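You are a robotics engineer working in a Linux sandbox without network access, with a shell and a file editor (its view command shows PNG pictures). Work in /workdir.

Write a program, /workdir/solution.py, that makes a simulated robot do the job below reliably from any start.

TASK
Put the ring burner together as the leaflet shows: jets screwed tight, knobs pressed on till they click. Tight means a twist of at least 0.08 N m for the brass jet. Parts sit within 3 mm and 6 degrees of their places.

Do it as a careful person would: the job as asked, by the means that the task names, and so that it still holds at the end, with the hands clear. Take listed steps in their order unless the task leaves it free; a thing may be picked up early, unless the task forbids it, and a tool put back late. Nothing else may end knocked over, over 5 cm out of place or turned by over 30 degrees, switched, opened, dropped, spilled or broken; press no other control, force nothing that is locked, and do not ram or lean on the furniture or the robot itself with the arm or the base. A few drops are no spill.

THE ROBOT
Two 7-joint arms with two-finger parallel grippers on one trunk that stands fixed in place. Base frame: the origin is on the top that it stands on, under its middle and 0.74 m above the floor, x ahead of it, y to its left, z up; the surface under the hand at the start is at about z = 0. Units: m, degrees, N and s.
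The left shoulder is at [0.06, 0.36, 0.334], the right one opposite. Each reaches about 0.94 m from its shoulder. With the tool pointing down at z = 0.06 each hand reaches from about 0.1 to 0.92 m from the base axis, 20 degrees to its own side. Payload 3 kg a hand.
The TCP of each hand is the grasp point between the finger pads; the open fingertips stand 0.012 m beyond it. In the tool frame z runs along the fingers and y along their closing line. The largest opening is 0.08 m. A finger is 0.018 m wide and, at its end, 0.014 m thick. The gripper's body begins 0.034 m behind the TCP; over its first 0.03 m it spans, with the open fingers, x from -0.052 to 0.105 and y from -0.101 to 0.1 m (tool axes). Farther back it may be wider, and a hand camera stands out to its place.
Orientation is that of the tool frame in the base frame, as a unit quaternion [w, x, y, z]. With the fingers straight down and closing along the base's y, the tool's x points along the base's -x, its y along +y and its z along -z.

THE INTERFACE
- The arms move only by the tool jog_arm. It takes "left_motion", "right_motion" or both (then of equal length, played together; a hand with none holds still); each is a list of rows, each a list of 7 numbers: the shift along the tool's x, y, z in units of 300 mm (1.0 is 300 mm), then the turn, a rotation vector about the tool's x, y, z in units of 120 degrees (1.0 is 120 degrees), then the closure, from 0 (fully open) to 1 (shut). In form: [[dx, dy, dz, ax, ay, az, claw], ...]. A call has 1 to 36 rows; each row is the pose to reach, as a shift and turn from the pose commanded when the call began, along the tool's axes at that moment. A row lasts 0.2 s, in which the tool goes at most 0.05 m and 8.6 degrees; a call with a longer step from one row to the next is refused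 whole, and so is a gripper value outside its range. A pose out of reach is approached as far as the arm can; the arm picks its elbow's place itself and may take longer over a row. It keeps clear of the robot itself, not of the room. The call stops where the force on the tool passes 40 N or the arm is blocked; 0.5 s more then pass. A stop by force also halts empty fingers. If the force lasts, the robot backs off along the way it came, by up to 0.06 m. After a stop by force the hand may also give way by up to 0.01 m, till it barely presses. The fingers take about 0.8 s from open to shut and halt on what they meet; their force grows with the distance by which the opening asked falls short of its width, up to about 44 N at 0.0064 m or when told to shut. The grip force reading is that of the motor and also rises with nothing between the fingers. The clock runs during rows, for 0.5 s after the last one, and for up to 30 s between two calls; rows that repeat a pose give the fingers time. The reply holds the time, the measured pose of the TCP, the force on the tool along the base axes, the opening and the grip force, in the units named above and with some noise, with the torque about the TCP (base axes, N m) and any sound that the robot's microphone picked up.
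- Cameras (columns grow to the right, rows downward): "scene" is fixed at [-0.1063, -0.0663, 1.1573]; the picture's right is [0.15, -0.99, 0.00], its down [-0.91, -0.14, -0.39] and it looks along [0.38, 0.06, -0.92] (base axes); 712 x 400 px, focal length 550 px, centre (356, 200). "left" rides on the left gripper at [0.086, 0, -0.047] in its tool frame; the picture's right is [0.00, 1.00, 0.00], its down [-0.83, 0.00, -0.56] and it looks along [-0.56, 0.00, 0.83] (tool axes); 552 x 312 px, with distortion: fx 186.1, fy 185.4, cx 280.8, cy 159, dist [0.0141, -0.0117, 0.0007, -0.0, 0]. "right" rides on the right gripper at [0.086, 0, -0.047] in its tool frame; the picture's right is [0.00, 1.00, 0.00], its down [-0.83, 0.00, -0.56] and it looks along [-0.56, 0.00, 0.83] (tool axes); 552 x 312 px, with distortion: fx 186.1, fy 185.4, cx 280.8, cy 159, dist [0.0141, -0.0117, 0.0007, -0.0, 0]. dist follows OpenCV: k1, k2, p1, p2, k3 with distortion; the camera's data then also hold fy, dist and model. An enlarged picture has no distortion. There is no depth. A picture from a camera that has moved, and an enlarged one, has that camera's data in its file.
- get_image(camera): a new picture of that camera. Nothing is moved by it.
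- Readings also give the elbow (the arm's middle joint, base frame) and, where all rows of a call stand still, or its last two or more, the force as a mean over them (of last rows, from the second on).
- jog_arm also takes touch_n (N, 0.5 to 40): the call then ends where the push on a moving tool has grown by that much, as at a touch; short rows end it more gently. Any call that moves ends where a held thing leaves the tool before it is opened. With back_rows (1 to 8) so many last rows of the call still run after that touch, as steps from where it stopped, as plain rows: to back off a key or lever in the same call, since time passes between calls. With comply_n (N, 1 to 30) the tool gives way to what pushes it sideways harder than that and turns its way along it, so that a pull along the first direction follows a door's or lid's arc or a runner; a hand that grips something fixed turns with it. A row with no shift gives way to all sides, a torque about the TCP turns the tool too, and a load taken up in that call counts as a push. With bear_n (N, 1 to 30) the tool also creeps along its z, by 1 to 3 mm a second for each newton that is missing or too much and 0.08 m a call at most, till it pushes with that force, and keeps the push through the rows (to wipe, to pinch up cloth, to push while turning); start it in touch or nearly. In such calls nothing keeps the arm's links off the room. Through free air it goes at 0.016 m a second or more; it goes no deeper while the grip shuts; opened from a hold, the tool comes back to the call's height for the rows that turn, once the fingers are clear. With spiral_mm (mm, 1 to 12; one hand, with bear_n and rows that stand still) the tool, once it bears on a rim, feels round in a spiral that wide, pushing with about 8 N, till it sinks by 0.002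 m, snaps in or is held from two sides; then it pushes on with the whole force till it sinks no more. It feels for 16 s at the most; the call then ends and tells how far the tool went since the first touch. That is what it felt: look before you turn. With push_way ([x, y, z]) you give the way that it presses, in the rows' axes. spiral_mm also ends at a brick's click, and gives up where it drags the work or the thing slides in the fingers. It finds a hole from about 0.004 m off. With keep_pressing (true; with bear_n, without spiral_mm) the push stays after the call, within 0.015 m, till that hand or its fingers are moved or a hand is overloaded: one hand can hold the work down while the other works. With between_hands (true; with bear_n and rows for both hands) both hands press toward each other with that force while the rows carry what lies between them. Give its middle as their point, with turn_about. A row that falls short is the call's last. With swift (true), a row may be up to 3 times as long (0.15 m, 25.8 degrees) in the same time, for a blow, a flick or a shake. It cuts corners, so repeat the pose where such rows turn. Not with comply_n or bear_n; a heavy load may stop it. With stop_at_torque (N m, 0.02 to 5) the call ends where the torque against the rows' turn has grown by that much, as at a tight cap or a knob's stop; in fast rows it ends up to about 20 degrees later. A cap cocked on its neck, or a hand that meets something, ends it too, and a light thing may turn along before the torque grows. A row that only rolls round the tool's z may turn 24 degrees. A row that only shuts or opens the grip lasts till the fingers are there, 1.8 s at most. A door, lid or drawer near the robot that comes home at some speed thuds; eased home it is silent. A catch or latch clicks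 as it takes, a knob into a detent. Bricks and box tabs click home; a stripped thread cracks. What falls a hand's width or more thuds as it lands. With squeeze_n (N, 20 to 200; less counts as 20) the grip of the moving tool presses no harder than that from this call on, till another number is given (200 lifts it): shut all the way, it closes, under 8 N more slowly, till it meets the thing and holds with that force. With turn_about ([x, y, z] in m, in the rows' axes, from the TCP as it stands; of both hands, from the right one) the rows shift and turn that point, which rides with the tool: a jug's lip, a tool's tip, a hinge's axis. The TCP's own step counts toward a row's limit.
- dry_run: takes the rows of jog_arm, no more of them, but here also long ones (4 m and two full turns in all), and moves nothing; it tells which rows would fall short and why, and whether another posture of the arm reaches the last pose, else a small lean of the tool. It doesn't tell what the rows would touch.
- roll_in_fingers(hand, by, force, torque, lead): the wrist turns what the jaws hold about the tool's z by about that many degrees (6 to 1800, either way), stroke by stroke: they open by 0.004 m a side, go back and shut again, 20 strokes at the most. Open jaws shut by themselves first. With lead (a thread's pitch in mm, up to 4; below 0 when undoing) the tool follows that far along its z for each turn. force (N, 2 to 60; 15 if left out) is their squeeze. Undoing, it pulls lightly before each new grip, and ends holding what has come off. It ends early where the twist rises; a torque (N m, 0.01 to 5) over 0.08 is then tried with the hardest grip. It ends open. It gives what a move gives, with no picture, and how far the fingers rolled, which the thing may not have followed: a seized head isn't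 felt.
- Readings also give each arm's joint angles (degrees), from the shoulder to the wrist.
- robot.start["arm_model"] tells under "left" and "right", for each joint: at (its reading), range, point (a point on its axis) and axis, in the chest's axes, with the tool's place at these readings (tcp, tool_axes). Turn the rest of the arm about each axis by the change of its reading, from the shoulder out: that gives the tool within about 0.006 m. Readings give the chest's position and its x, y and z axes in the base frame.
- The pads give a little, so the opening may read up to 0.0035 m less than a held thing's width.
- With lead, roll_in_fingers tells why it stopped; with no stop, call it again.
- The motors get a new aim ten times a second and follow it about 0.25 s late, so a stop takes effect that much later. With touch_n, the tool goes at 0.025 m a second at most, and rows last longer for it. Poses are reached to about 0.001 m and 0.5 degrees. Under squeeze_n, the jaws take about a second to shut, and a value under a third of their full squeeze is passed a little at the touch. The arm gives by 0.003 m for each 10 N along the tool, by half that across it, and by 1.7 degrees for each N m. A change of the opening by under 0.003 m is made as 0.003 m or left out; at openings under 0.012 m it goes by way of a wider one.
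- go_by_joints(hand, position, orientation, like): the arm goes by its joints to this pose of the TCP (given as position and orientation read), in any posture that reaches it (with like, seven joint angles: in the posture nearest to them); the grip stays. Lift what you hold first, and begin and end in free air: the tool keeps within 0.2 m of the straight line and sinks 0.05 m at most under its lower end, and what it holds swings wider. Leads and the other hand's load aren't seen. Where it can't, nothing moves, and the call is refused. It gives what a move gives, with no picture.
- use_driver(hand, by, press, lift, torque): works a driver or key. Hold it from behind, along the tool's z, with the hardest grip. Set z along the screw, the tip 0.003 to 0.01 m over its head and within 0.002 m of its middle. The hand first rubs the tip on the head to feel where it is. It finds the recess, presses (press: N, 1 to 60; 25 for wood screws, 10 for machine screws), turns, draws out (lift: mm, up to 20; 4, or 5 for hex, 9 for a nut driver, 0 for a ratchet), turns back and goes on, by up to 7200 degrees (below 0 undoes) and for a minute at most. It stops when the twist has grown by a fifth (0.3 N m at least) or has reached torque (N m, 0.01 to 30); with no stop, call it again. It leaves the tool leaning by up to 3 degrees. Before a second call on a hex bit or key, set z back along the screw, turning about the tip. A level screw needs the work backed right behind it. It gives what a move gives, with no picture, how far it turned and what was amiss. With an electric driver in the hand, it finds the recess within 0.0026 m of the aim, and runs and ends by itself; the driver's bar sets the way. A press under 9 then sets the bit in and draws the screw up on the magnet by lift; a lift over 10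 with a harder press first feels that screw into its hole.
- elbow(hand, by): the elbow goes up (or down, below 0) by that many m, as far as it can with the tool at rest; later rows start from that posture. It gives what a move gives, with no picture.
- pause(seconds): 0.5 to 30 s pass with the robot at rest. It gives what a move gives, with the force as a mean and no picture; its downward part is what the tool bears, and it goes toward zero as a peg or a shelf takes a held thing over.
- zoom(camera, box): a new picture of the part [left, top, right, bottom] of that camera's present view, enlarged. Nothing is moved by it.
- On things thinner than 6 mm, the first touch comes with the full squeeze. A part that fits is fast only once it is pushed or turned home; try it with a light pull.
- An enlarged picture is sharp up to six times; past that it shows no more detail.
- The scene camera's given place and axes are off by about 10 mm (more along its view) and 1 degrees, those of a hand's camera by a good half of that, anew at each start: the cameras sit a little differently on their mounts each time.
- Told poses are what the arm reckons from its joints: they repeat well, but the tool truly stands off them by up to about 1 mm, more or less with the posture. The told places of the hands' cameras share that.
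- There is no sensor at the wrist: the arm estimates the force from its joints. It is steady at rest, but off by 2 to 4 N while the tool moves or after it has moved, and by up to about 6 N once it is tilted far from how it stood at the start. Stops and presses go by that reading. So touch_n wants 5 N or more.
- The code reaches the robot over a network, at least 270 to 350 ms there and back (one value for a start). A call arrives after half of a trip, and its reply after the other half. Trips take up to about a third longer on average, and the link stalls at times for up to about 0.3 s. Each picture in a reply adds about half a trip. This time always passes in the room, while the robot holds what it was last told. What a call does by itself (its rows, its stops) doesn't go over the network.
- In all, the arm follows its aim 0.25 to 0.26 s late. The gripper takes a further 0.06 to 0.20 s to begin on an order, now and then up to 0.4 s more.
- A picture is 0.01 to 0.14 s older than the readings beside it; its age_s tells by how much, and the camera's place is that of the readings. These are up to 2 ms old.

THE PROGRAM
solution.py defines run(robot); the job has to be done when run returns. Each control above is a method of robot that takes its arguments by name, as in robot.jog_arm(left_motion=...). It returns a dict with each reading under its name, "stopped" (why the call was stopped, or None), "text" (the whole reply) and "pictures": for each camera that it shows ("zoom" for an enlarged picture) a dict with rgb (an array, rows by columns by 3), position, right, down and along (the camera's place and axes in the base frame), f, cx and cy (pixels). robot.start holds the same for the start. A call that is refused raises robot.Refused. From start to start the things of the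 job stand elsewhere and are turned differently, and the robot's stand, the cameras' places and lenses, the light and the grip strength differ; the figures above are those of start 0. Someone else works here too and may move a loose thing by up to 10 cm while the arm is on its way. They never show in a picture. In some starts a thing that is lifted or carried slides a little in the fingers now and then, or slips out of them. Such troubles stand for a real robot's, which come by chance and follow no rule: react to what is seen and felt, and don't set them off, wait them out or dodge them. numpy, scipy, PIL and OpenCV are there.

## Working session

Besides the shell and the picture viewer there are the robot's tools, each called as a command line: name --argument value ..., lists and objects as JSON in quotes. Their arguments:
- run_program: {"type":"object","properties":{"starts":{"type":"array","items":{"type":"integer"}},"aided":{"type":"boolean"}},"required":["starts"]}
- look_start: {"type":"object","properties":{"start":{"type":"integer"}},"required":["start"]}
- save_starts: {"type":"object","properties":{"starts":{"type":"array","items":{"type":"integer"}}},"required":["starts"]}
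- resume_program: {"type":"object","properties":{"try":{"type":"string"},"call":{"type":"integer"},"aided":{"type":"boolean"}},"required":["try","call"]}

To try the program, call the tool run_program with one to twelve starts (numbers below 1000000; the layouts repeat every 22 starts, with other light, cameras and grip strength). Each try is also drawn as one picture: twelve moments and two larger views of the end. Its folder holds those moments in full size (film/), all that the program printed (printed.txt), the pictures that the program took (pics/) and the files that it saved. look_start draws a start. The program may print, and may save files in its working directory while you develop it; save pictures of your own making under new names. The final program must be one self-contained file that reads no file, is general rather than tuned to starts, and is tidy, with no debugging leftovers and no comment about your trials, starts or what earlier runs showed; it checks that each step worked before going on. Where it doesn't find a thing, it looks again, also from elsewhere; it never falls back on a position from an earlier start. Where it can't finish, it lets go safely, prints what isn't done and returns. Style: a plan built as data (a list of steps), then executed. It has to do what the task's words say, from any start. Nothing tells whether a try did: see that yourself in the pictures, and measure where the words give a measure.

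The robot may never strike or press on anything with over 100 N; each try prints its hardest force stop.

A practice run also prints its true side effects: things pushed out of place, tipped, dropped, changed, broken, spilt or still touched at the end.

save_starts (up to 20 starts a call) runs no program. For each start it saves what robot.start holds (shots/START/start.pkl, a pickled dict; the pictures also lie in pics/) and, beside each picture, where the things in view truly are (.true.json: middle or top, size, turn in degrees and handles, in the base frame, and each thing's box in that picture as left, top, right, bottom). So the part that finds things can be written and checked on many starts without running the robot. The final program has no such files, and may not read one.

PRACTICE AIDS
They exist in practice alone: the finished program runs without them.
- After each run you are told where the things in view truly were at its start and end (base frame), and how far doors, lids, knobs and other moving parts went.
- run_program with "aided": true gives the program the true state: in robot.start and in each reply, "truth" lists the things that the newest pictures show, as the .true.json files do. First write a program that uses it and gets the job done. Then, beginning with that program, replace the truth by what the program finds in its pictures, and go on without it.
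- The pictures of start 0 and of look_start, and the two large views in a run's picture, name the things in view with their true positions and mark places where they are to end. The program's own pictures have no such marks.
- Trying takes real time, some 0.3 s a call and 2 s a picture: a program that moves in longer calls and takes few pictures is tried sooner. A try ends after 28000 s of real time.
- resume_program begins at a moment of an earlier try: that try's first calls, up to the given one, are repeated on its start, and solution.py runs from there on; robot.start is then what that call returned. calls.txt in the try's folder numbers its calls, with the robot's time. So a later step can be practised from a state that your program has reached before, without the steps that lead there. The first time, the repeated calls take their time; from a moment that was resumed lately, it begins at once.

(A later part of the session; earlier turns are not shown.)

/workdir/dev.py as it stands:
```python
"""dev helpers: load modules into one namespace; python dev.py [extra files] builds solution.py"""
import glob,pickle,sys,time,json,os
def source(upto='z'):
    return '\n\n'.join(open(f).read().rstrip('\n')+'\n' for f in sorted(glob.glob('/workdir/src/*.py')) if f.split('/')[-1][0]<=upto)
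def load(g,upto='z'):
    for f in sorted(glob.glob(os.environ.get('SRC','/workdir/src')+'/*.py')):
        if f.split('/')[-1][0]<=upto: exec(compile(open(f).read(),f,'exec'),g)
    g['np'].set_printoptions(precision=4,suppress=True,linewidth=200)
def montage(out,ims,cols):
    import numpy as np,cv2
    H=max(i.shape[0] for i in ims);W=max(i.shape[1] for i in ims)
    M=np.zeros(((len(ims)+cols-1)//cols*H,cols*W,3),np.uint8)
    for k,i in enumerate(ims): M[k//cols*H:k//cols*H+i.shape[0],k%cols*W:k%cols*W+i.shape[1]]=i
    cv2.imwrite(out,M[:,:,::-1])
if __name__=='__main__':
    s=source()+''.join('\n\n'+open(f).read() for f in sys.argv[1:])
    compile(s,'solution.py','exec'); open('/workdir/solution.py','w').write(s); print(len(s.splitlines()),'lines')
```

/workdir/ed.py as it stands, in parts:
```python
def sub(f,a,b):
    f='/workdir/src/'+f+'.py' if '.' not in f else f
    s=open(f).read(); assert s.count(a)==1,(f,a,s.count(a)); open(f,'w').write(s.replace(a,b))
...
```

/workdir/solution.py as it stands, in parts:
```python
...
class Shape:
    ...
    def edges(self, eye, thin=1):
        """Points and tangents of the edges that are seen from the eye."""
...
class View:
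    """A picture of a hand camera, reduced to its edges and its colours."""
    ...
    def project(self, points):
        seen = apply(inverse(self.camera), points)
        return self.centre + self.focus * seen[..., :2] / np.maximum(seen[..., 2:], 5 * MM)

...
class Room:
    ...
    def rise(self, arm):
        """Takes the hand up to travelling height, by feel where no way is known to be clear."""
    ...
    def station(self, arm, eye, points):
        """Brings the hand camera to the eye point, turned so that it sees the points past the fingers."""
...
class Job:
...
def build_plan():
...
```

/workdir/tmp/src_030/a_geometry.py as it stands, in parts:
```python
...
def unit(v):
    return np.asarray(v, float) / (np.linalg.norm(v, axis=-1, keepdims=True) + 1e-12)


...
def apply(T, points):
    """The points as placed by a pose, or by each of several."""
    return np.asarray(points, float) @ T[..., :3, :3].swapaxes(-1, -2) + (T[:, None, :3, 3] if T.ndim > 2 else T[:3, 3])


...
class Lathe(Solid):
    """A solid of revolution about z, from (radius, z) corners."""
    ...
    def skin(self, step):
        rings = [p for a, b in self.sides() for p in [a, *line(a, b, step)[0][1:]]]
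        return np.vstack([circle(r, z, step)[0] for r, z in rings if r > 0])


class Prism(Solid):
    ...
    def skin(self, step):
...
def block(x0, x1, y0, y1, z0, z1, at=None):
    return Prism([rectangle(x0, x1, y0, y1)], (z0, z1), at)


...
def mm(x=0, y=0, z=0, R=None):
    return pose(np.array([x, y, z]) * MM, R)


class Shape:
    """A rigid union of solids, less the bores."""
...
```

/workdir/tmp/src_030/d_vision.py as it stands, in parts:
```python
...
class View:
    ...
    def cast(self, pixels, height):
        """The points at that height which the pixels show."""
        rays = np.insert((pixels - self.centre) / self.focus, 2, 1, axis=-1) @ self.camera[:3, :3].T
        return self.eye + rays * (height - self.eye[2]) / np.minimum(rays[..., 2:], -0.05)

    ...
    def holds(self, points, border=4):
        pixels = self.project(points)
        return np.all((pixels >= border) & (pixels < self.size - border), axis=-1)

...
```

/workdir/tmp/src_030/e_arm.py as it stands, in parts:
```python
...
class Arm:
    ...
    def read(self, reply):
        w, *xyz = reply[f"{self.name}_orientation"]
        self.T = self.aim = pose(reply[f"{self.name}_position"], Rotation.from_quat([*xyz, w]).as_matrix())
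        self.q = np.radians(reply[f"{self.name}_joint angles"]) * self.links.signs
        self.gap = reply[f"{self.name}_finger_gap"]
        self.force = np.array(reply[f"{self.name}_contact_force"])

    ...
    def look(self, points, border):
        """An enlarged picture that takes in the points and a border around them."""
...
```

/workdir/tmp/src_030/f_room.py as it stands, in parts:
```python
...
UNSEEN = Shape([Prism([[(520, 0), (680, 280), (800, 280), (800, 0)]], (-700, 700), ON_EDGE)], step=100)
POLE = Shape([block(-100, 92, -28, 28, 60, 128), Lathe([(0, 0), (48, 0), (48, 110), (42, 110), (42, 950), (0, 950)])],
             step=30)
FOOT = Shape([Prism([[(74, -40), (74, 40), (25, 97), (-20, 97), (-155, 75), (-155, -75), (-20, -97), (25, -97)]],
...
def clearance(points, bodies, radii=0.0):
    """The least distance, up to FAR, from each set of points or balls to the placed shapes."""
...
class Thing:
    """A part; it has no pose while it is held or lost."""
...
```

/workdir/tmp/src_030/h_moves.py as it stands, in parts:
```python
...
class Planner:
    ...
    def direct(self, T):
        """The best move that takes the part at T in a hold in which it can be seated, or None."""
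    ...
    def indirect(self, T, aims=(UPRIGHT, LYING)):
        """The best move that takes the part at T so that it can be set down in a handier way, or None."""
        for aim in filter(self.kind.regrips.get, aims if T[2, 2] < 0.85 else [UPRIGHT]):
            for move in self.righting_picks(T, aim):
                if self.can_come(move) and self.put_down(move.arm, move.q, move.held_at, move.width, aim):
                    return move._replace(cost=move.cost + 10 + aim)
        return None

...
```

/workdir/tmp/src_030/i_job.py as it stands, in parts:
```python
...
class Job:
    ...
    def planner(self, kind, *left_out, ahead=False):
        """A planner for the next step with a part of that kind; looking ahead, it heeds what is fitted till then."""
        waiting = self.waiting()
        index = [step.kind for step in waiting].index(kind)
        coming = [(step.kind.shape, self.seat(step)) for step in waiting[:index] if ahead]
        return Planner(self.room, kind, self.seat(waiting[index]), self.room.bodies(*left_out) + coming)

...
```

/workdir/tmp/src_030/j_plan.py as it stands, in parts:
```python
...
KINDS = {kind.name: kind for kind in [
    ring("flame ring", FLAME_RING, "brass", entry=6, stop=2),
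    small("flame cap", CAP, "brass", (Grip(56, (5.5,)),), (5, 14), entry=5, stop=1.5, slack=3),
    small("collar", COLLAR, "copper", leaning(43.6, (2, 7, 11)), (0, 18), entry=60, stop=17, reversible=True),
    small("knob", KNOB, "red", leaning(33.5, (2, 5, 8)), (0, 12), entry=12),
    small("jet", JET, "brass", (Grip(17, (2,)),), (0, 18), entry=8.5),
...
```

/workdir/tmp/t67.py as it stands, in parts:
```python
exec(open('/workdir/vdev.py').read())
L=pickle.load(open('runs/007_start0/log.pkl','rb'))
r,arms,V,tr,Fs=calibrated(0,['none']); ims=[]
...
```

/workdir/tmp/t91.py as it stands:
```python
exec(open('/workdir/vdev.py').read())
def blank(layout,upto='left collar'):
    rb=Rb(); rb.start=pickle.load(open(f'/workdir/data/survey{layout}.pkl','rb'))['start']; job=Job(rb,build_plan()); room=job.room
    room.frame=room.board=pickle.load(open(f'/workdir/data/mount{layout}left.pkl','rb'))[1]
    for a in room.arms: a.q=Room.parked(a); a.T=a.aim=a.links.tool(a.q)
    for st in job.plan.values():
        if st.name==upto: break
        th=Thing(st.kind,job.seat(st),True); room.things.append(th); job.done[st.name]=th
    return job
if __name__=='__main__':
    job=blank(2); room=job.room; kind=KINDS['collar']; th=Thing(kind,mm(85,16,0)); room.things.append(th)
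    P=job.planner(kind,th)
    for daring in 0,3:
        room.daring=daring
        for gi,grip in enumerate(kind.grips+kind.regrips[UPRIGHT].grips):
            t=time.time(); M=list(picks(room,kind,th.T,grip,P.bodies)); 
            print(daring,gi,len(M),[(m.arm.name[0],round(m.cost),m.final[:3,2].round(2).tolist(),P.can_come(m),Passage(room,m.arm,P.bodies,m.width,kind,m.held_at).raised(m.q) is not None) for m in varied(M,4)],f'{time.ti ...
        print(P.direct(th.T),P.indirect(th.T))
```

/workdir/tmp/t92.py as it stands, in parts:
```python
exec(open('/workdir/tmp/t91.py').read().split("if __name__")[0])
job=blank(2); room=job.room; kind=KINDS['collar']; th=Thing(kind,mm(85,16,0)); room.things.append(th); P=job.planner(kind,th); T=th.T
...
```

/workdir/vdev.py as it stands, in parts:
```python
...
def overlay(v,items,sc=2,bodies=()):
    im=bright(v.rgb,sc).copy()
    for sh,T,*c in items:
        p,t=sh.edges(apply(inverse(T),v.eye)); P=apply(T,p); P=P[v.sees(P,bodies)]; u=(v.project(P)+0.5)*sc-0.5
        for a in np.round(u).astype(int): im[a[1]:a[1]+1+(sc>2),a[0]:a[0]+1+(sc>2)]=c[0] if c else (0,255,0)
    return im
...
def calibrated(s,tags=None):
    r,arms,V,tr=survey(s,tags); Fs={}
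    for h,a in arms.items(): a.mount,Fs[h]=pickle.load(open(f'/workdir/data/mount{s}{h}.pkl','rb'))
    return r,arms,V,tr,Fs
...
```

View /workdir/tmp/v.png

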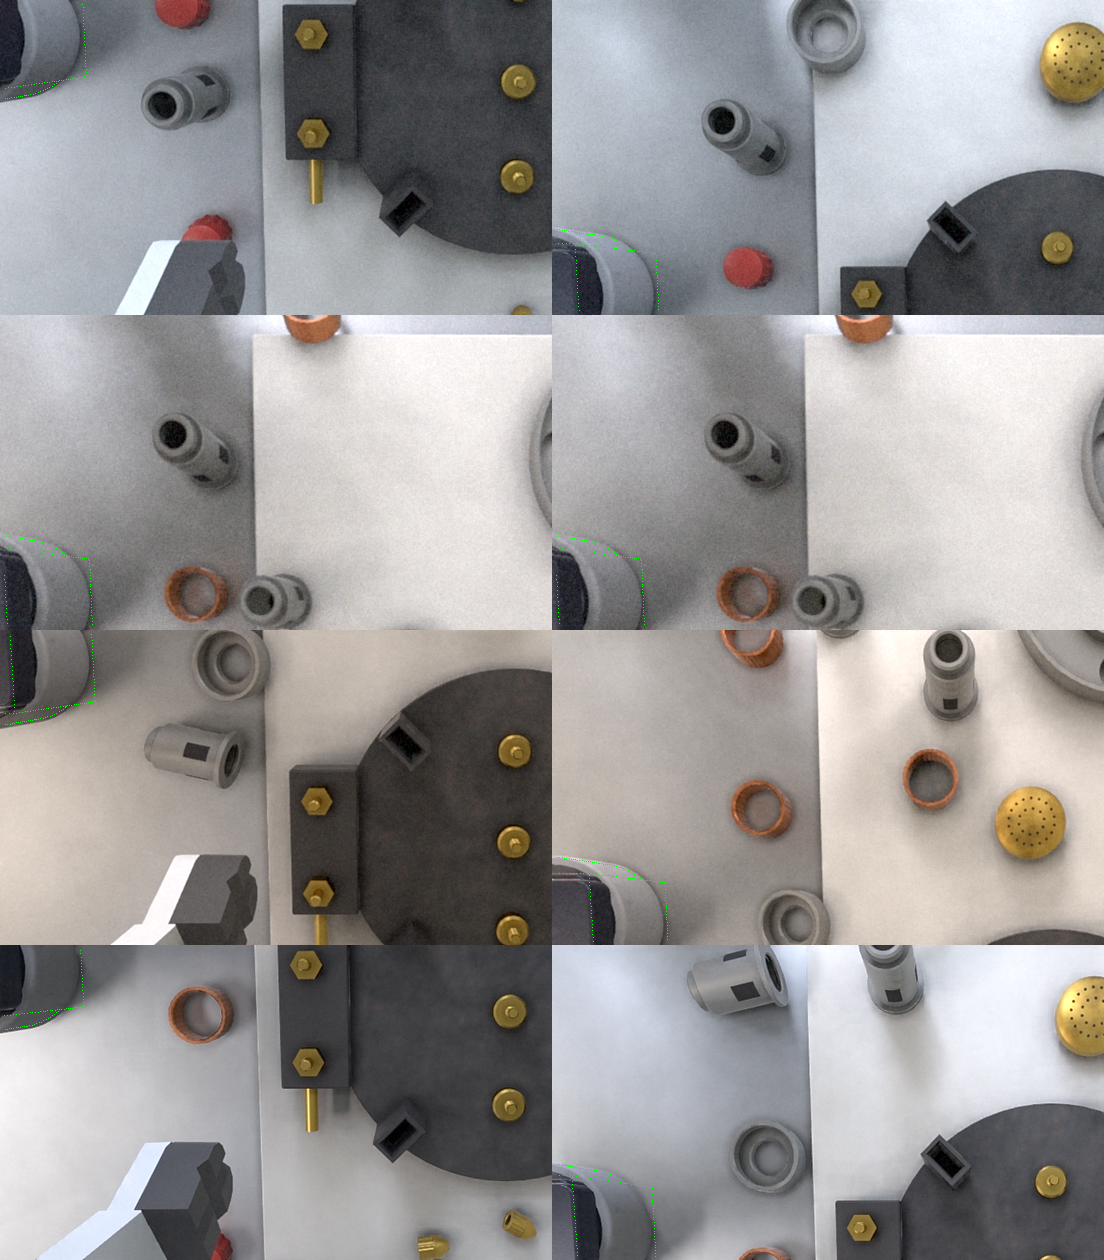

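```bash
cd /workdir && python - <<'E'
import glob,json,cv2,numpy as np,dev
P=np.array([0.03,0.0,0.07]); out=[]
for f in glob.glob('runs/0[23]*/pics/*_zoom.json'):
    p=json.load(open(f)); R=np.array([p['right'],p['down'],p['along']]); c=R@(P-p['position'])
    if c[2]<=0: continue
    u=p['f']*c[:2]/c[2]+(p['cx'],p['cy']); s=p['f']/c[2]
    if 0.06*s<u[0]<552-0.06*s and 0.06*s<u[1]<312-0.06*s and p['position'][2]<0.26: out.append((s,f,u,p['position']))
out.sort(key=lambda o:-o[0]); seen=[];ims=[];print(len(out))
for s,f,u,pos in out:
    if any(np.linalg.norm(np.subtract(pos,q))<0.05 for q in seen): continue
    seen.append(pos); im=cv2.imread(f[:-4]+'png')[:,:,::-1]; im=(255*np.clip(im/np.percentile(im,99.5),0,1)**0.55).astype(np.uint8).copy()
    cv2.putText(im,str(np.round(np.array(pos)*1000).astype(int).tolist()),(4,14),0,0.5,(255,255,0)); ims.append(im); print(f,round(s))
    if len(ims)==8: break
dev.montage('tmp/v.png',ims,2)
E
```

```text
545
runs/020_start64/pics/310_zoom.json 1365
runs/025_start89/pics/700_zoom.json 1355
runs/029_start152/pics/155_zoom.json 1281
runs/022_start50/pics/147_zoom.json 1255
runs/023_start80/pics/244_zoom.json 1237
runs/020_start53/pics/246_zoom.json 1226
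runs/020_start44/pics/1221_zoom.json 1222
runs/020_start60/pics/175_zoom.json 1176
```

View /workdir/tmp/v.png

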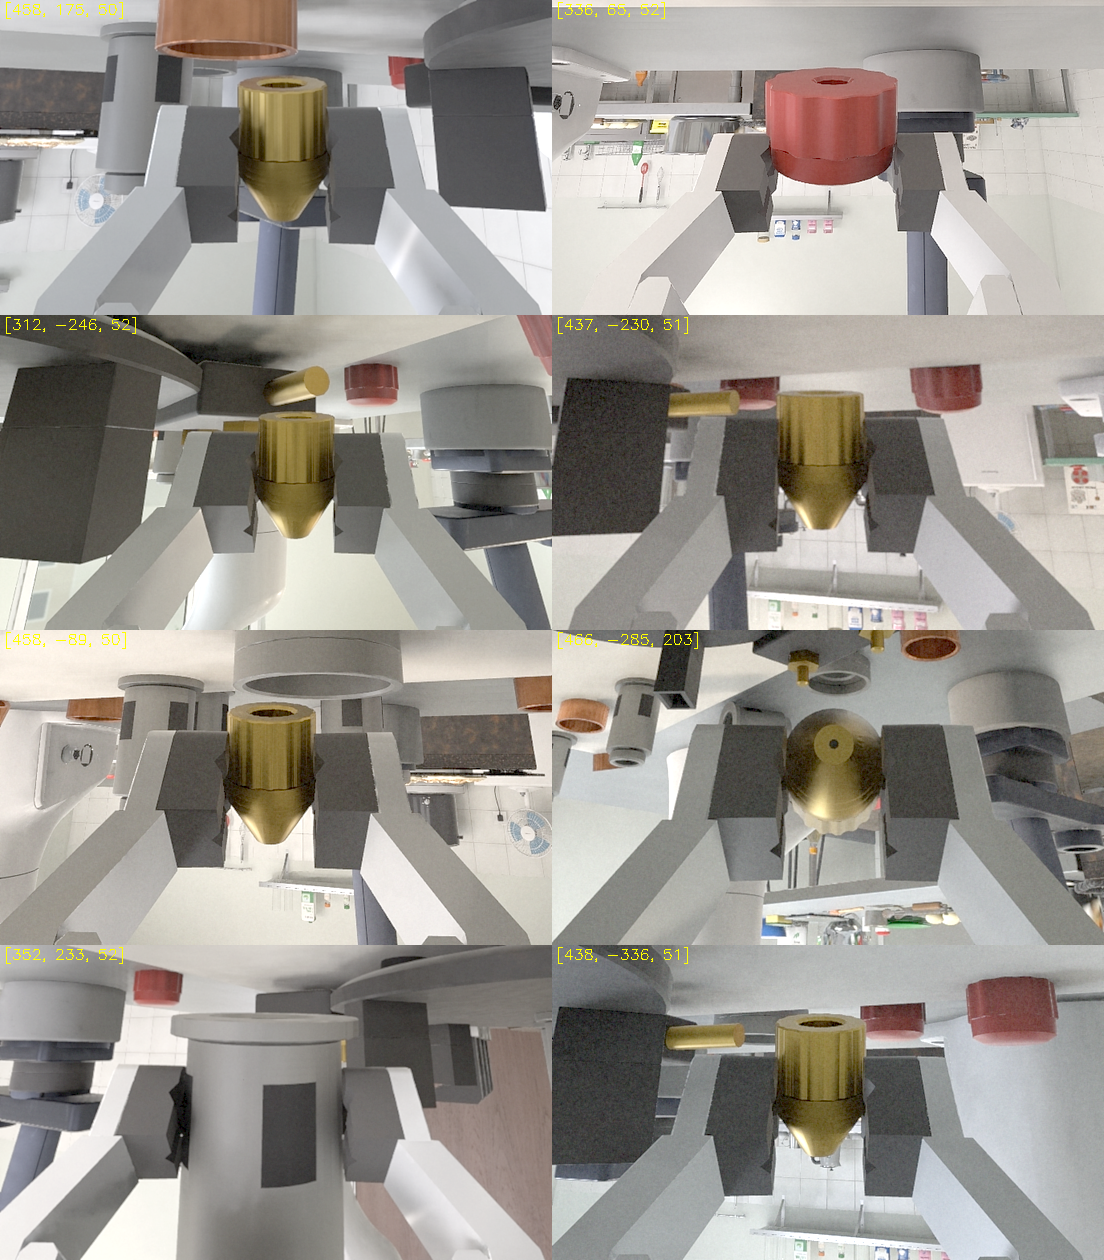

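```bash
cd /workdir && sed -n '/def look/,/^    def [a-z_]*(/p' src/e_arm.py; cat > exp31.py <<'E'
import base64, pickle, zlib
def run(robot):
    job=Job(robot,build_plan()); room=job.room; M=pickle.loads(base64.b85decode(MOUNTS)); log=[]
    room.frame=room.board=M['left'][1]
    pts=np.array([(x,y,z) for x in(-0.12,0.08) for y in(-0.07,0.07) for z in(0,0.2)])
    for arm in room.arms:
        arm.mount=M[arm.name][0]; s=1 if arm.name=='left' else -1
        for eye in [(0.3,0,0.2),(0.25,0.12*s,0.2),(0.2,0.18*s,0.2),(0.14,0.2*s,0.22),(0.2,0.03*s,0.32),(0.33,0.2*s,0.17)]:
            try: room.station(arm,np.array(eye),pts)
            except Setback as e: print(eye,e); continue
            v=arm.look(pts,0); log.append(dict(hand=arm.name,T=arm.T,q=arm.q))
        room.rise(arm)
    pickle.dump(log,open('log.pkl','wb'))
E
python - <<'E'
import pickle,base64,dev
M={h:pickle.load(open(f'data/mount2{h}.pkl','rb')) for h in('left','right')}
open('solution.py','w').write(dev.source()+f"\nMOUNTS={base64.b85encode(pickle.dumps(M))!r}\n"+open('exp31.py').read())
E
```

```text
    def look(self, points, border):
        """An enlarged picture that takes in the points and a border around them."""
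        around = np.reshape(points, (-1, 1, 3)) + border * np.vstack([np.eye(3), -np.eye(3)])
        pixels = np.clip(self.pixels(around.reshape(-1, 3)), 0, PICTURE_SIZE)
        half = PICTURE_SIZE / 2 * max(1 / 6, *np.ptp(pixels, axis=0) / PICTURE_SIZE)
        middle = np.clip((pixels.min(0) + pixels.max(0)) / 2, half, PICTURE_SIZE - half)
        box = [int(round(edge)) for edge in (*middle - half, *middle + half)]
        return View(self.robot.zoom(camera=self.name, box=box)["pictures"]["zoom"], self)
```

run_program --starts '[2]' --aided true

```text
start 2: the program ran to its end; ended at 63 s after 29 calls; force stops 0; side effects: none; picture: runs/031_start2/film.png
truly, at the start (base frame, m): burner frame middle [0.362, -0.235, 0.041], turned -90.0 degrees; mixing tube middle [0.153, 0.111, 0.032], turned -179.0 degrees; copper air collar middle [0.237, 0.219, 0.015], turned 3.0 degrees; mixing tube middle [0.213, 0.0, 0.042], turned -69.0 degrees; copper air collar middle [0.142, 0.005, 0.009], turned -133.0 degrees; mixing tube middle [0.166, -0.077, 0.032], turned 35.0 degrees; copper air collar middle [0.177, -0.247, 0.015], turned -6.0 degrees; burner ring middle [0.495, 0.115, 0.019], turned -2.0 degrees; centre burner cup middle [0.311, -0.049, 0.019], turned -86.0 degrees; brass flame ring middle [0.44, -0.61, 0.018], turned -105.0 degrees; brass flame cap middle [0.49, -0.045, 0.019], turned -90.0 degrees; pan support middle [0.27, -0.5, 0.056], turned 0.0 degrees; pan support middle [0.27, -0.548, 0.056], turned 0.0 degrees; pan support middle [0.27, -0.596, 0.056], turned 0.0 degrees; pan support middle [0.27, -0.644, 0.056], turned 0.0 degrees; brass jet middle [0.39, -0.42, 0.022], turned -90.0 degrees
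truly, at the end (base frame, m): burner frame middle [0.362, -0.235, 0.041], turned -90.0 degrees; mixing tube middle [0.153, 0.111, 0.032], turned -179.0 degrees; copper air collar middle [0.237, 0.219, 0.015], turned 3.0 degrees; mixing tube middle [0.213, 0.0, 0.042], turned -69.0 degrees; copper air collar middle [0.142, 0.005, 0.009], turned -133.0 degrees; mixing tube middle [0.166, -0.077, 0.032], turned 35.0 degrees; copper air collar middle [0.177, -0.247, 0.015], turned -6.0 degrees; burner ring middle [0.495, 0.115, 0.019], turned -2.0 degrees; centre burner cup middle [0.311, -0.049, 0.019], turned -86.0 degrees; brass flame ring middle [0.44, -0.61, 0.018], turned -105.0 degrees; brass flame cap middle [0.49, -0.045, 0.019], turned -90.0 degrees; pan support middle [0.27, -0.5, 0.056], turned 0.0 degrees; brass jet middle [0.39, -0.42, 0.022], turned -90.0 degrees; brass jet middle [0.445, -0.451, 0.018], turned 16.0 degrees; brass jet middle [0.356, -0.433, 0.018], turned -13.0 degrees; red valve knob middle [0.178, -0.583, 0.017], turned -119.0 degrees
```

```bash
cd /workdir && cp tmp/solution_030.py solution.py && cat > tmp/t93.py <<'E'
exec(open('/workdir/tmp/t91.py').read().split("if __name__")[0])
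job=blank(2); room=job.room; d='/workdir/runs/031_start2'; L=pickle.load(open(d+'/log.pkl','rb'))
fs=sorted(glob.glob(d+'/pics/*_zoom.json'),key=lambda f:int(f.split('/')[-1].split('_')[0])); V=[]
for r,f in zip(L,fs):
    a=room.arms[r['hand']=='right']; a.mount=pickle.load(open(f"/workdir/data/mount2{r['hand']}.pkl",'rb'))[0]; a.T,a.q,a.gap=r['T'],r['q'],0.08
    p=json.load(open(f)); p['rgb']=cv2.imread(f[:-4]+'png')[:,:,::-1].copy(); v=View(p,a); v.rgb=p['rgb']; V.append(v)
def show(shape,idx,sc=1,cols=2):
    ims=[]
    for i in idx:
        v=V[i]; v.hand=[]; im=(255*np.clip(v.rgb/np.percentile(v.rgb,99.5),0,1)**0.55).astype(np.uint8); im=cv2.resize(im,None,fx=sc,fy=sc,interpolation=cv2.INTER_CUBIC)
        if shape is not None:
            p,t=shape.edges(v.eye); u=(v.project(p)+0.5)*sc-0.5
            for a in np.round(u).astype(int):
                if 0<=a[1]<im.shape[0] and 0<=a[0]<im.shape[1]: im[a[1],a[0]]=(0,255,0)
        cv2.putText(im,f"{i} {np.round(v.eye*1000).astype(int).tolist()}",(4,14),0,0.5,(255,255,0)); ims.append(im)
    dev.montage('/workdir/tmp/v.png',ims,cols)
if __name__=='__main__': print(len(V)); show(None,range(len(V)),1,3)
E
python tmp/t93.py
```

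```text
12
```

View /workdir/tmp/v.png

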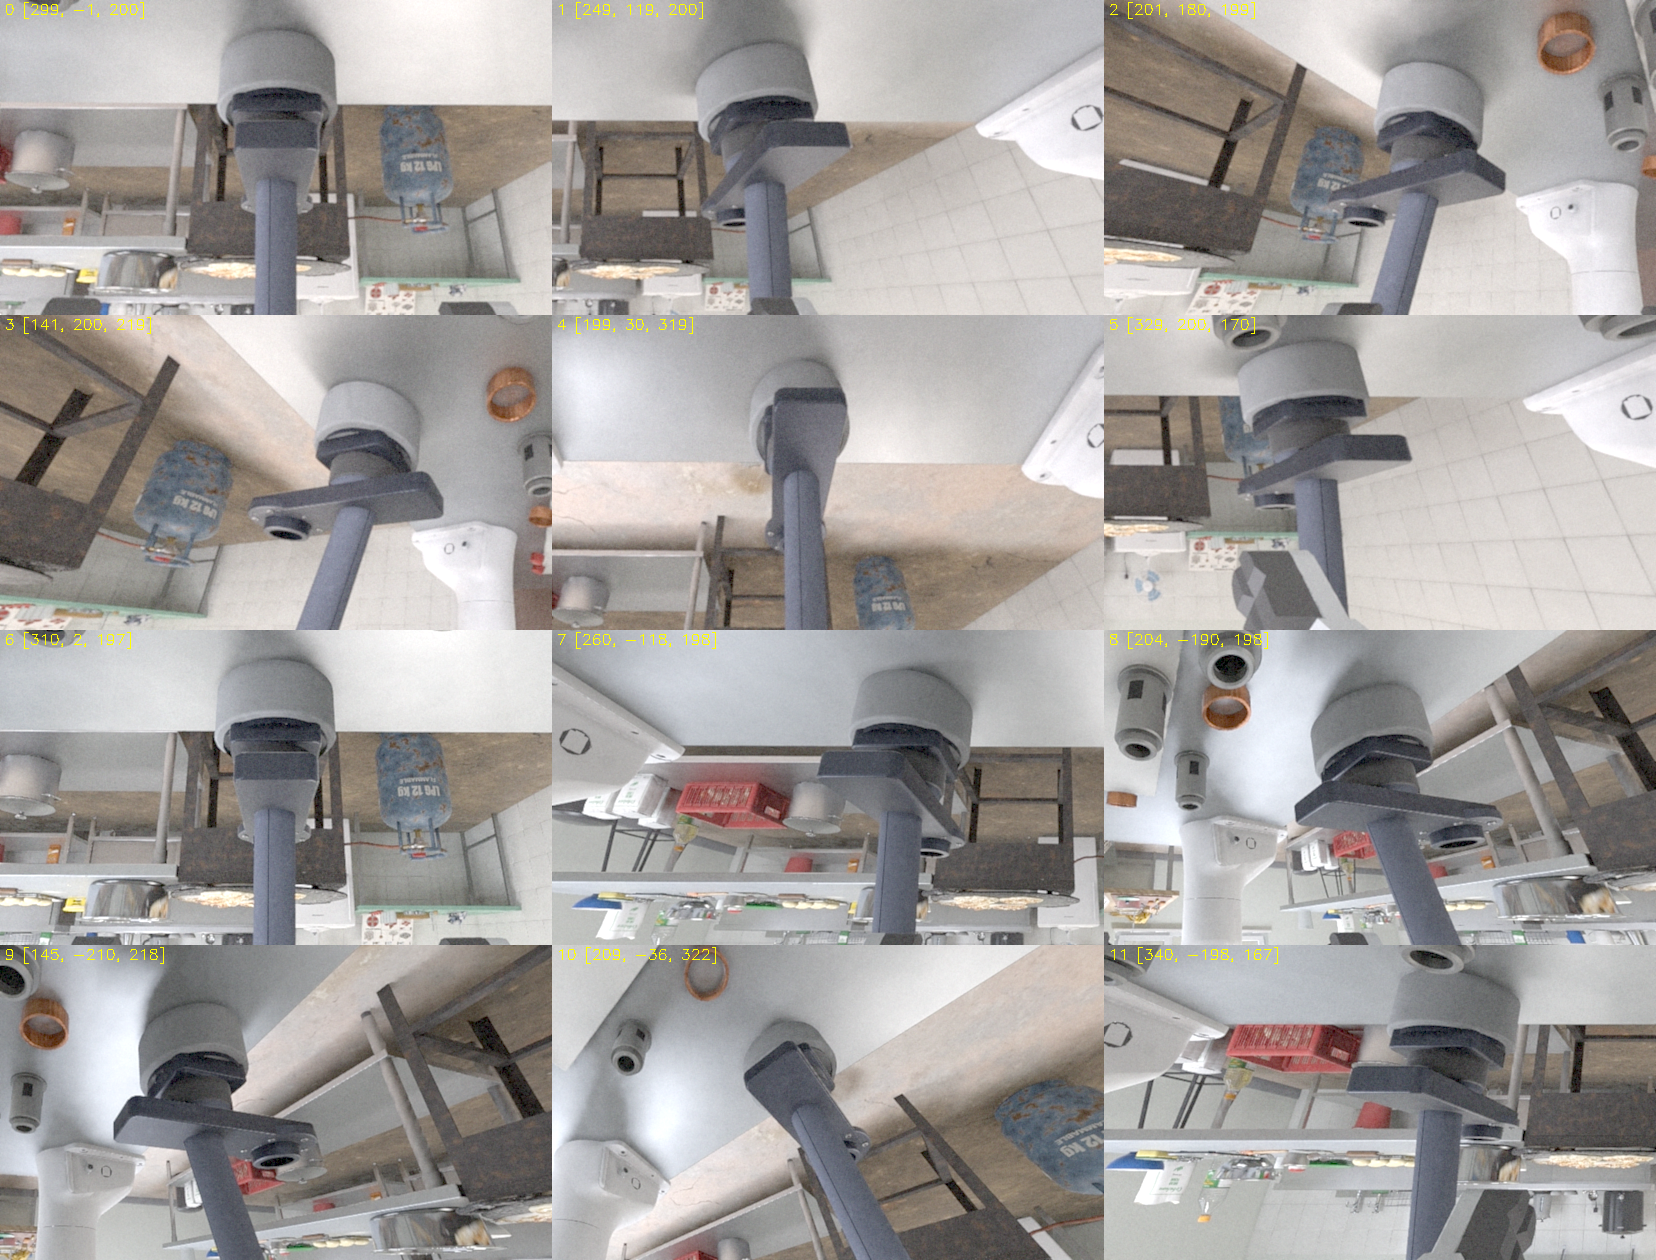

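```bash
cd /workdir && export OMP_NUM_THREADS=1 OPENBLAS_NUM_THREADS=1 && cat > tmp/t94.py <<'E'
exec(open('/workdir/tmp/t93.py').read().split("if __name__")[0])
def tri(obs):
    A=np.zeros((3,3));b=np.zeros(3)
    for i,u in obs:
        v=V[i]; d=unit(v.cast(np.array(u,float),v.eye[2]-0.1)-v.eye); M=np.eye(3)-np.outer(d,d); A+=M; b+=M@v.eye
    P=np.linalg.solve(A,b); return (P*1000).round(1),[np.round(V[i].project(P)-u,1).tolist() for i,u in obs]
# top front corners of the bar
print(tri([(0,(316,147)),(1,(850-552,147)),(5,(1411-1104,460-315)),(6,(316,779-630))]))
print(tri([(0,(236,147)),(1,(767-552,146)),(6,(235,779-630)),(11,(1420-1104,1092-945))]))
print(tri([(0,(316,122)),(1,(847-552,123)),(5,(1408-1104,436-315)),(6,(316,754-630))]))
def make(r=55,h=55,sq=37,s0=55,s1=75,r2=37,fx=84,w=27,b0=114,b1=131,p=20):
    return Shape([Lathe([(0,0),(r,0),(r,h),(0,h)]),block(-sq,sq,-sq,sq,s0,s1),Lathe([(0,s1),(r2,s1),(r2,b0),(0,b0)]),block(-125,fx,-w,w,b0,b1),Lathe([(0,b1),(p,b1),(p,500),(0,500)])],step=1)
show(make(),[0,2,3,4,9,11],1.5,2)
E
python tmp/t94.py
```

```text
Traceback (most recent call last):
  File "/workdir/tmp/t94.py", line 1, in <module>
    exec(open('/workdir/tmp/t93.py').read().split("if __name__")[0])
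    ~~~~^^^^^^^^^^^^^^^^^^^^^^^^^^^^^^^^^^^^^^^^^^^^^^^^^^^^^^^^^^^^
  File "<string>", line 1
    exec(open('/workdir/tmp/t91.py').read().split("
                                                  ^
SyntaxError: unterminated string literal (detected at line 1)
```

View /workdir/tmp/v.png

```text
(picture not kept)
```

```bash
cd /workdir && export OMP_NUM_THREADS=1 OPENBLAS_NUM_THREADS=1 && sed -i '1s/.*/exec(open("\/workdir\/tmp\/t93.py").read().rsplit("\\nif __name__",1)[0])/' tmp/t94.py && sed -i 's/show(make(),\[0,2,3,4,9,11\],1.5,2)/show(make(),[0,3,9,11],1.3,2)/' tmp/t94.py && python tmp/t94.py
```

```text
(array([ 69.3, -25. , 105.5]), [[0.8, 0.3], [0.7, -0.2], [-0.5, -0.3], [-0.9, 0.1]])
(array([27.3, 18.7, 90. ]), [[15.2, 1.8], [-13.9, 7.5], [13.5, 0.6], [-20.9, -7.7]])
(array([ 72. , -25.2,  89.6]), [[0.9, 0.2], [0.9, -0.2], [-0.8, 0.1], [-1.0, -0.2]])
```

```bash
cd /workdir && export OMP_NUM_THREADS=1 OPENBLAS_NUM_THREADS=1 && cat > tmp/t94.py <<'E'
exec(open("/workdir/tmp/t93.py").read().rsplit("\nif __name__",1)[0])
def make(r=45,h=40,sq=30,s1=58,r2=30,fx=71,w=26,b0=90,b1=106,p=15):
    return Shape([Lathe([(0,0),(r,0),(r,h),(0,h)]),block(-sq,sq,-sq,sq,h,s1),Lathe([(0,s1),(r2,s1),(r2,b0),(0,b0)]),block(-105,fx,-w,w,b0,b1),Lathe([(0,b1),(p,b1),(p,500),(0,500)])],step=1)
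par=eval('dict('+(sys.argv[1] if len(sys.argv)>1 else '')+')')
show(make(**par),[0,3,9,11],1.3,2)
E
python tmp/t94.py
```

```text
(no output)
```

View /workdir/tmp/v.png

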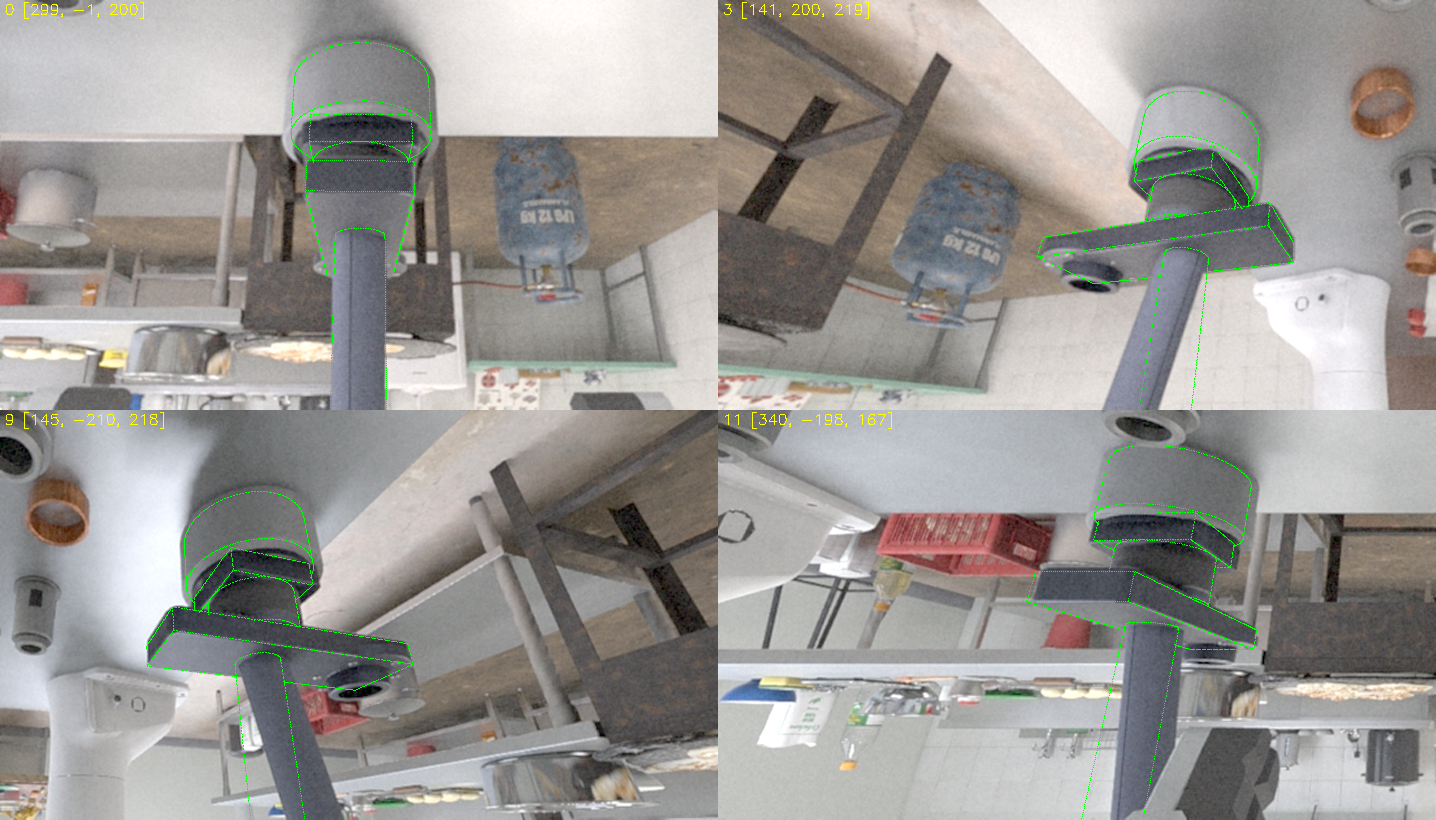

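```bash
cd /workdir && export OMP_NUM_THREADS=1 OPENBLAS_NUM_THREADS=1 && cat > tmp/t95.py <<'E'
exec(open('/workdir/vdev.py').read())
S=Shape([Lathe([(0,0),(47.5,0),(47.5,45),(0,45)]),block(-105,71,-26,26,90,106)],step=1); ims=[]
for s in range(22):
    r,arms,V,tr,Fs=calibrated(s); print(s,np.round(r.start['pictures']['scene']['position'],2).tolist(),np.round(r.start['chest position'],3).tolist(),np.round(r.start['chest axes'][0],3).tolist(),end=' | ')
    P=np.array([[0.07,0.026,0.1],[0.07,-0.026,0.1],[0.04,0,0.1]]); VV=sorted([v for v in V if v.holds(P[:2].mean(0)[None]).all()],key=lambda v:-v.holds(P).sum())
    if VV:
        v=VV[0]; im=overlay(v,[(S,np.eye(4))],2); c=(v.project(P[:2].mean(0))*2).astype(int)+150; im=cv2.copyMakeBorder(im,150,150,150,150,cv2.BORDER_CONSTANT); ims.append(im[c[1]-110:c[1]+110,c[0]-110:c[0]+110])
dev.montage('/workdir/tmp/v.png',ims,6); print(len(ims))
E
python tmp/t95.py
```

```text
Traceback (most recent call last):
  File "/workdir/tmp/t95.py", line 4, in <module>
    r,arms,V,tr,Fs=calibrated(s); print(s,np.round(r.start['pictures']['scene']['position'],2).tolist(),np.round(r.start['chest position'],3).tolist(),np.round(r.start['chest axes'][0],3).tolist(),end=' | ')
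                                                   ~~~~~~~^^^^^^^^^^^^
KeyError: 'pictures'
```

View /workdir/tmp/v.png

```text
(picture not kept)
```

```bash
cd /workdir && export OMP_NUM_THREADS=1 OPENBLAS_NUM_THREADS=1 && sed -i "s/np.round(r.start\['pictures'\]\['scene'\]\['position'\],2).tolist(),//; s/,np.round(r.start\['chest position'\],3).tolist(),np.round(r.start\['chest axes'\]\[0\],3).tolist()//" tmp/t95.py && python tmp/t95.py && python - <<'E'
import glob,json,numpy as np
P=np.array([json.load(open(f))['position'] for f in glob.glob('runs/0*/pics/000_scene.json')]); print(len(P),P.min(0),P.max(0))
E
```

```text
0 | 1 | 2 | 3 | 4 | 5 | 6 | 7 | 8 | 9 | 10 | 11 | 12 | 13 | 14 | 15 | 16 | 17 | 18 | 19 | 20 | 21 | 19
120 [-0.6126 -1.5039  0.4325] [0.0631 0.3553 1.5667]
```

View /workdir/tmp/v.png

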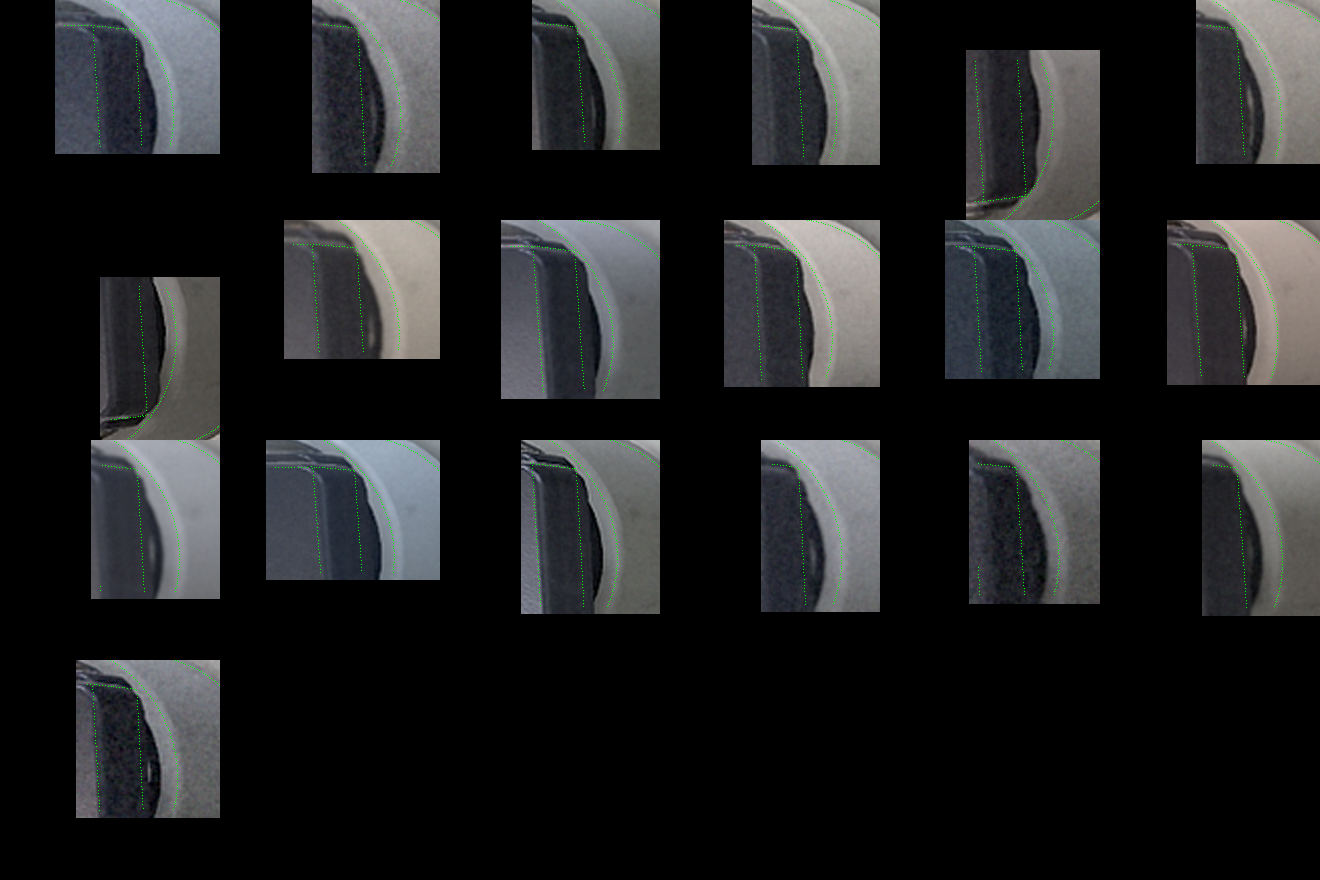

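```bash
cd /workdir && export OMP_NUM_THREADS=1 OPENBLAS_NUM_THREADS=1 && PYTHONPATH=. python - <<'E'
from ed import *
sub('src/f_room.py','''POLE = Shape([block(-100, 92, -28, 28, 60, 128), Lathe([(0, 0), (48, 0), (48, 110), (42, 110), (42, 950), (0, 950)])],
             step=30)''','''POLE = Shape([block(-115, 73, -28, 28, 88, 108), Lathe([(0, 0), (49, 0), (49, 48), (42, 60), (42, 950), (0, 950)])],
             step=30)''')
E
python tmp/t91.py | cut -c1-400
cat > tmp/t96.py <<'E'
exec(open("/workdir/tmp/t91.py").read().rsplit("\nif __name__",1)[0])
name=sys.argv[1]; kind=KINDS[name]; upto={'collar':'middle collar','tube':'middle tube','cup':'cup','knob':'right knob','jet':'middle jet'}[name]
job=blank(int(sys.argv[2]),upto); room=job.room; th=Thing(kind,None); room.things.append(th); xs=eval(sys.argv[3]); ys=eval(sys.argv[4]); room.daring=3
print(name,'    '+' '.join(f'{y:4d}' for y in ys))
for x in xs:
    row=[]
    for y in ys:
        th.T=mm(x,y,0)
        if clearance(apply(th.T,kind.shape.skin()),room.fixtures)<0: row.append('#'); continue
        P=job.planner(kind,th); row.append('d' if P.direct(th.T) else 'i' if P.indirect(th.T) else '-')
    print(f'{x:8d}  '+' '.join(f'{c:>4}' for c in row),flush=True)
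E
(timeout 500 python tmp/t96.py tube 2 "[40,60,80,100,120]" "[0,30,60,90,120,160,200,230,260]" > tmp/r2.txt &) ; timeout 500 python tmp/t96.py collar 2 "[40,60,75,85,100,120]" "[0,30,60,90,120,160,200,230,260]"; cat tmp/r2.txt
```

```text
0 0 0 [] 0.0
0 1 0 [] 0.1
0 2 0 [] 0.1
0 3 288 [('l', 9, [-0.77, 0.0, -0.64], True, True), ('r', 9, [-0.77, 0.0, -0.64], True, True), ('r', 10, [-0.54, -0.54, -0.64], True, True), ('l', 10, [-0.66, 0.38, -0.64], True, True)] 3.9
0 4 634 [('r', 10, [-0.56, -0.32, -0.77], True, True), ('r', 10, [-0.64, 0.0, -0.77], True, True), ('l', 10, [-0.64, 0.0, -0.77], True, True), ('l', 10, [-0.62, -0.17, -0.77], True, True)] 7.8
0 5 574 [('r', 10, [-0.38, -0.66, -0.64], True, True), ('l', 10, [-0.77, 0.0, -0.64], True, True), ('r', 11, [-0.77, 0.0, -0.64], True, True), ('l', 12, [-0.66, 0.38, -0.64], True, True)] 3.9
None Move(cost=np.float64(19.260894364255698), arm=<__main__.Arm object at 0x7f2c49a7fe00>, q=array([ 0.1499,  0.7807, -1.0235,  2.5949, -0.0215,  0.6896, -0.9042]), hover=array([[-0.6428,  0.    , -0.766 ,  0.1317],
       [ 0.    ,  1.    ,  0.    ,  0.016 ],
       [ 0.766 ,  0.    , -0.6428,  0.052 ],
       [ 0.    ,  0.    ,  0.    ,  1.    ]]), final=array([[-0.6428,  0.    , -0.766 ,  0.0896],
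       [ 0.    ,  1.    ,  0.    ,  0.016 ],
       [ 0.766 ,  0.    , -0.6428,  0.0166],
       [ 0.    ,  0.    ,  0.    ,  1.    ]]), gap=0.0536, width=0.0436, held_at=array([[-0.6428,  0.    ,  0.766 , -0.0098],
       [ 0.    ,  1.    ,  0.    ,  0.    ],
       [-0.766 ,  0.    , -0.6428,  0.0142],
       [ 0.    ,  0.    ,  0.    ,  1.    ]]))
3 0 0 [] 0.0
3 1 0 [] 0.1
3 2 8 [('r', 12, [-0.25, -0.43, -0.87], True, True), ('l', 15, [-0.25, -0.43, -0.87], False, False)] 0.3
3 3 286 [('r', 9, [-0.61, -0.35, -0.71], True, True), ('r', 9, [-0.68, -0.18, -0.71], True, True), ('l', 9, [-0.68, 0.18, -0.71], True, True), ('l', 10, [-0.66, 0.38, -0.64], True, True)] 1.9
3 4 676 [('r', 9, [-0.45, -0.45, -0.77], True, True), ('r', 9, [-0.64, 0.0, -0.77], True, True), ('l', 9, [-0.64, 0.0, -0.77], True, True), ('l', 9, [-0.62, -0.17, -0.77], True, True)] 8.9
3 5 574 [('r', 10, [-0.38, -0.66, -0.64], True, True), ('l', 10, [-0.77, 0.0, -0.64], True, True), ('r', 11, [-0.77, 0.0, -0.64], True, True), ('l', 12, [-0.66, 0.38, -0.64], True, True)] 4.2
Move(cost=np.float64(17.544892610194026), arm=<__main__.Arm object at 0x7f2c49b0f4d0>, q=array([0.9674, 0.3748, 0.4225, 2.3562, 0.0296, 0.9365, 0.3311]), hover=array([[-0.433 , -0.866 , -0.25  ,  0.1002],
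       [-0.75  ,  0.5   , -0.433 ,  0.0424],
       [ 0.5   ,  0.    , -0.866 ,  0.071 ],
       [ 0.    ,  0.    ,  0.    ,  1.    ]]), final=array([[-0.433 , -0.866 , -0.25  ,  0.0865],
       [-0.75  ,  0.5   , -0.433 ,  0.0186],
       [ 0.5   ,  0.    , -0.866 ,  0.0234],
       [ 0.    ,  0.    ,  0.    ,  1.    ]]), gap=0.0536, width=0.0436, held_at=array([[-0.433 , -0.75  ,  0.5   , -0.0091],
       [-0.866 ,  0.5   ,  0.    ,  0.    ],
       [-0.25  , -0.433 , -0.866 ,  0.0218],
       [ 0.    ,  0.    ,  0.    ,  1.    ]])) Move(cost=np.float64(19.049940788899324), arm=<__main__.Arm object at 0x7f2c49b0f4d0>, q=array([0.8339, 0.494 , 0.3798, 2.2805, 0.3471, 1.0554, 0.4302]), hover=array([[-0.6124, -0.5   , -0.6124,  0.1224],
       [-0.3536,  0.866 , -0.3536,  0.0376],
       [ 0.7071,  0.    , -0.7071,  0.0557],
       [ 0.    ,  0.    ,  0.    ,  1.    ]]), final=array([[-0.6124, -0.5   , -0.6124,  0.0887],
       [-0.3536,  0.866 , -0.3536,  0.0181],
       [ 0.7071,  0.    , -0.7071,  0.0168],
       [ 0.    ,  0.    ,  0.    ,  1.    ]]), gap=0.0536, width=0.0436, held_at=array([[-0.6124, -0.3536,  0.7071, -0.0089],
       [-0.5   ,  0.866 , -0.    , -0.    ],
       [-0.6124, -0.3536, -0.7071,  0.0149],
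       [ 0.    ,  0.    ,  0.    ,  1.    ]]))
collar        0   30   60   90  120  160  200  230  260
      40     #    #    d    d    d    d    d    i    #
      60     #    #    d    d    d    d    d    i    #
      75     i    i    d    d    d    d    d    i    #
      85     d    d    d    d    d    d    d    d    #
     100     d    d    d    d    d    d    d    d    #
     120     d    d    d    d    d    d    d    d    i
tube        0   30   60   90  120  160  200  230  260
      40     #    #    d    d    d    d    d    i    #
      60     #    #    d    d    d    d    d    i    #
      80     i    d    d    d    d    d    d    d    #
     100     d    d    d    d    d    d    d    d    #
     120     d    d    d    d    d    d    d    d    i
```

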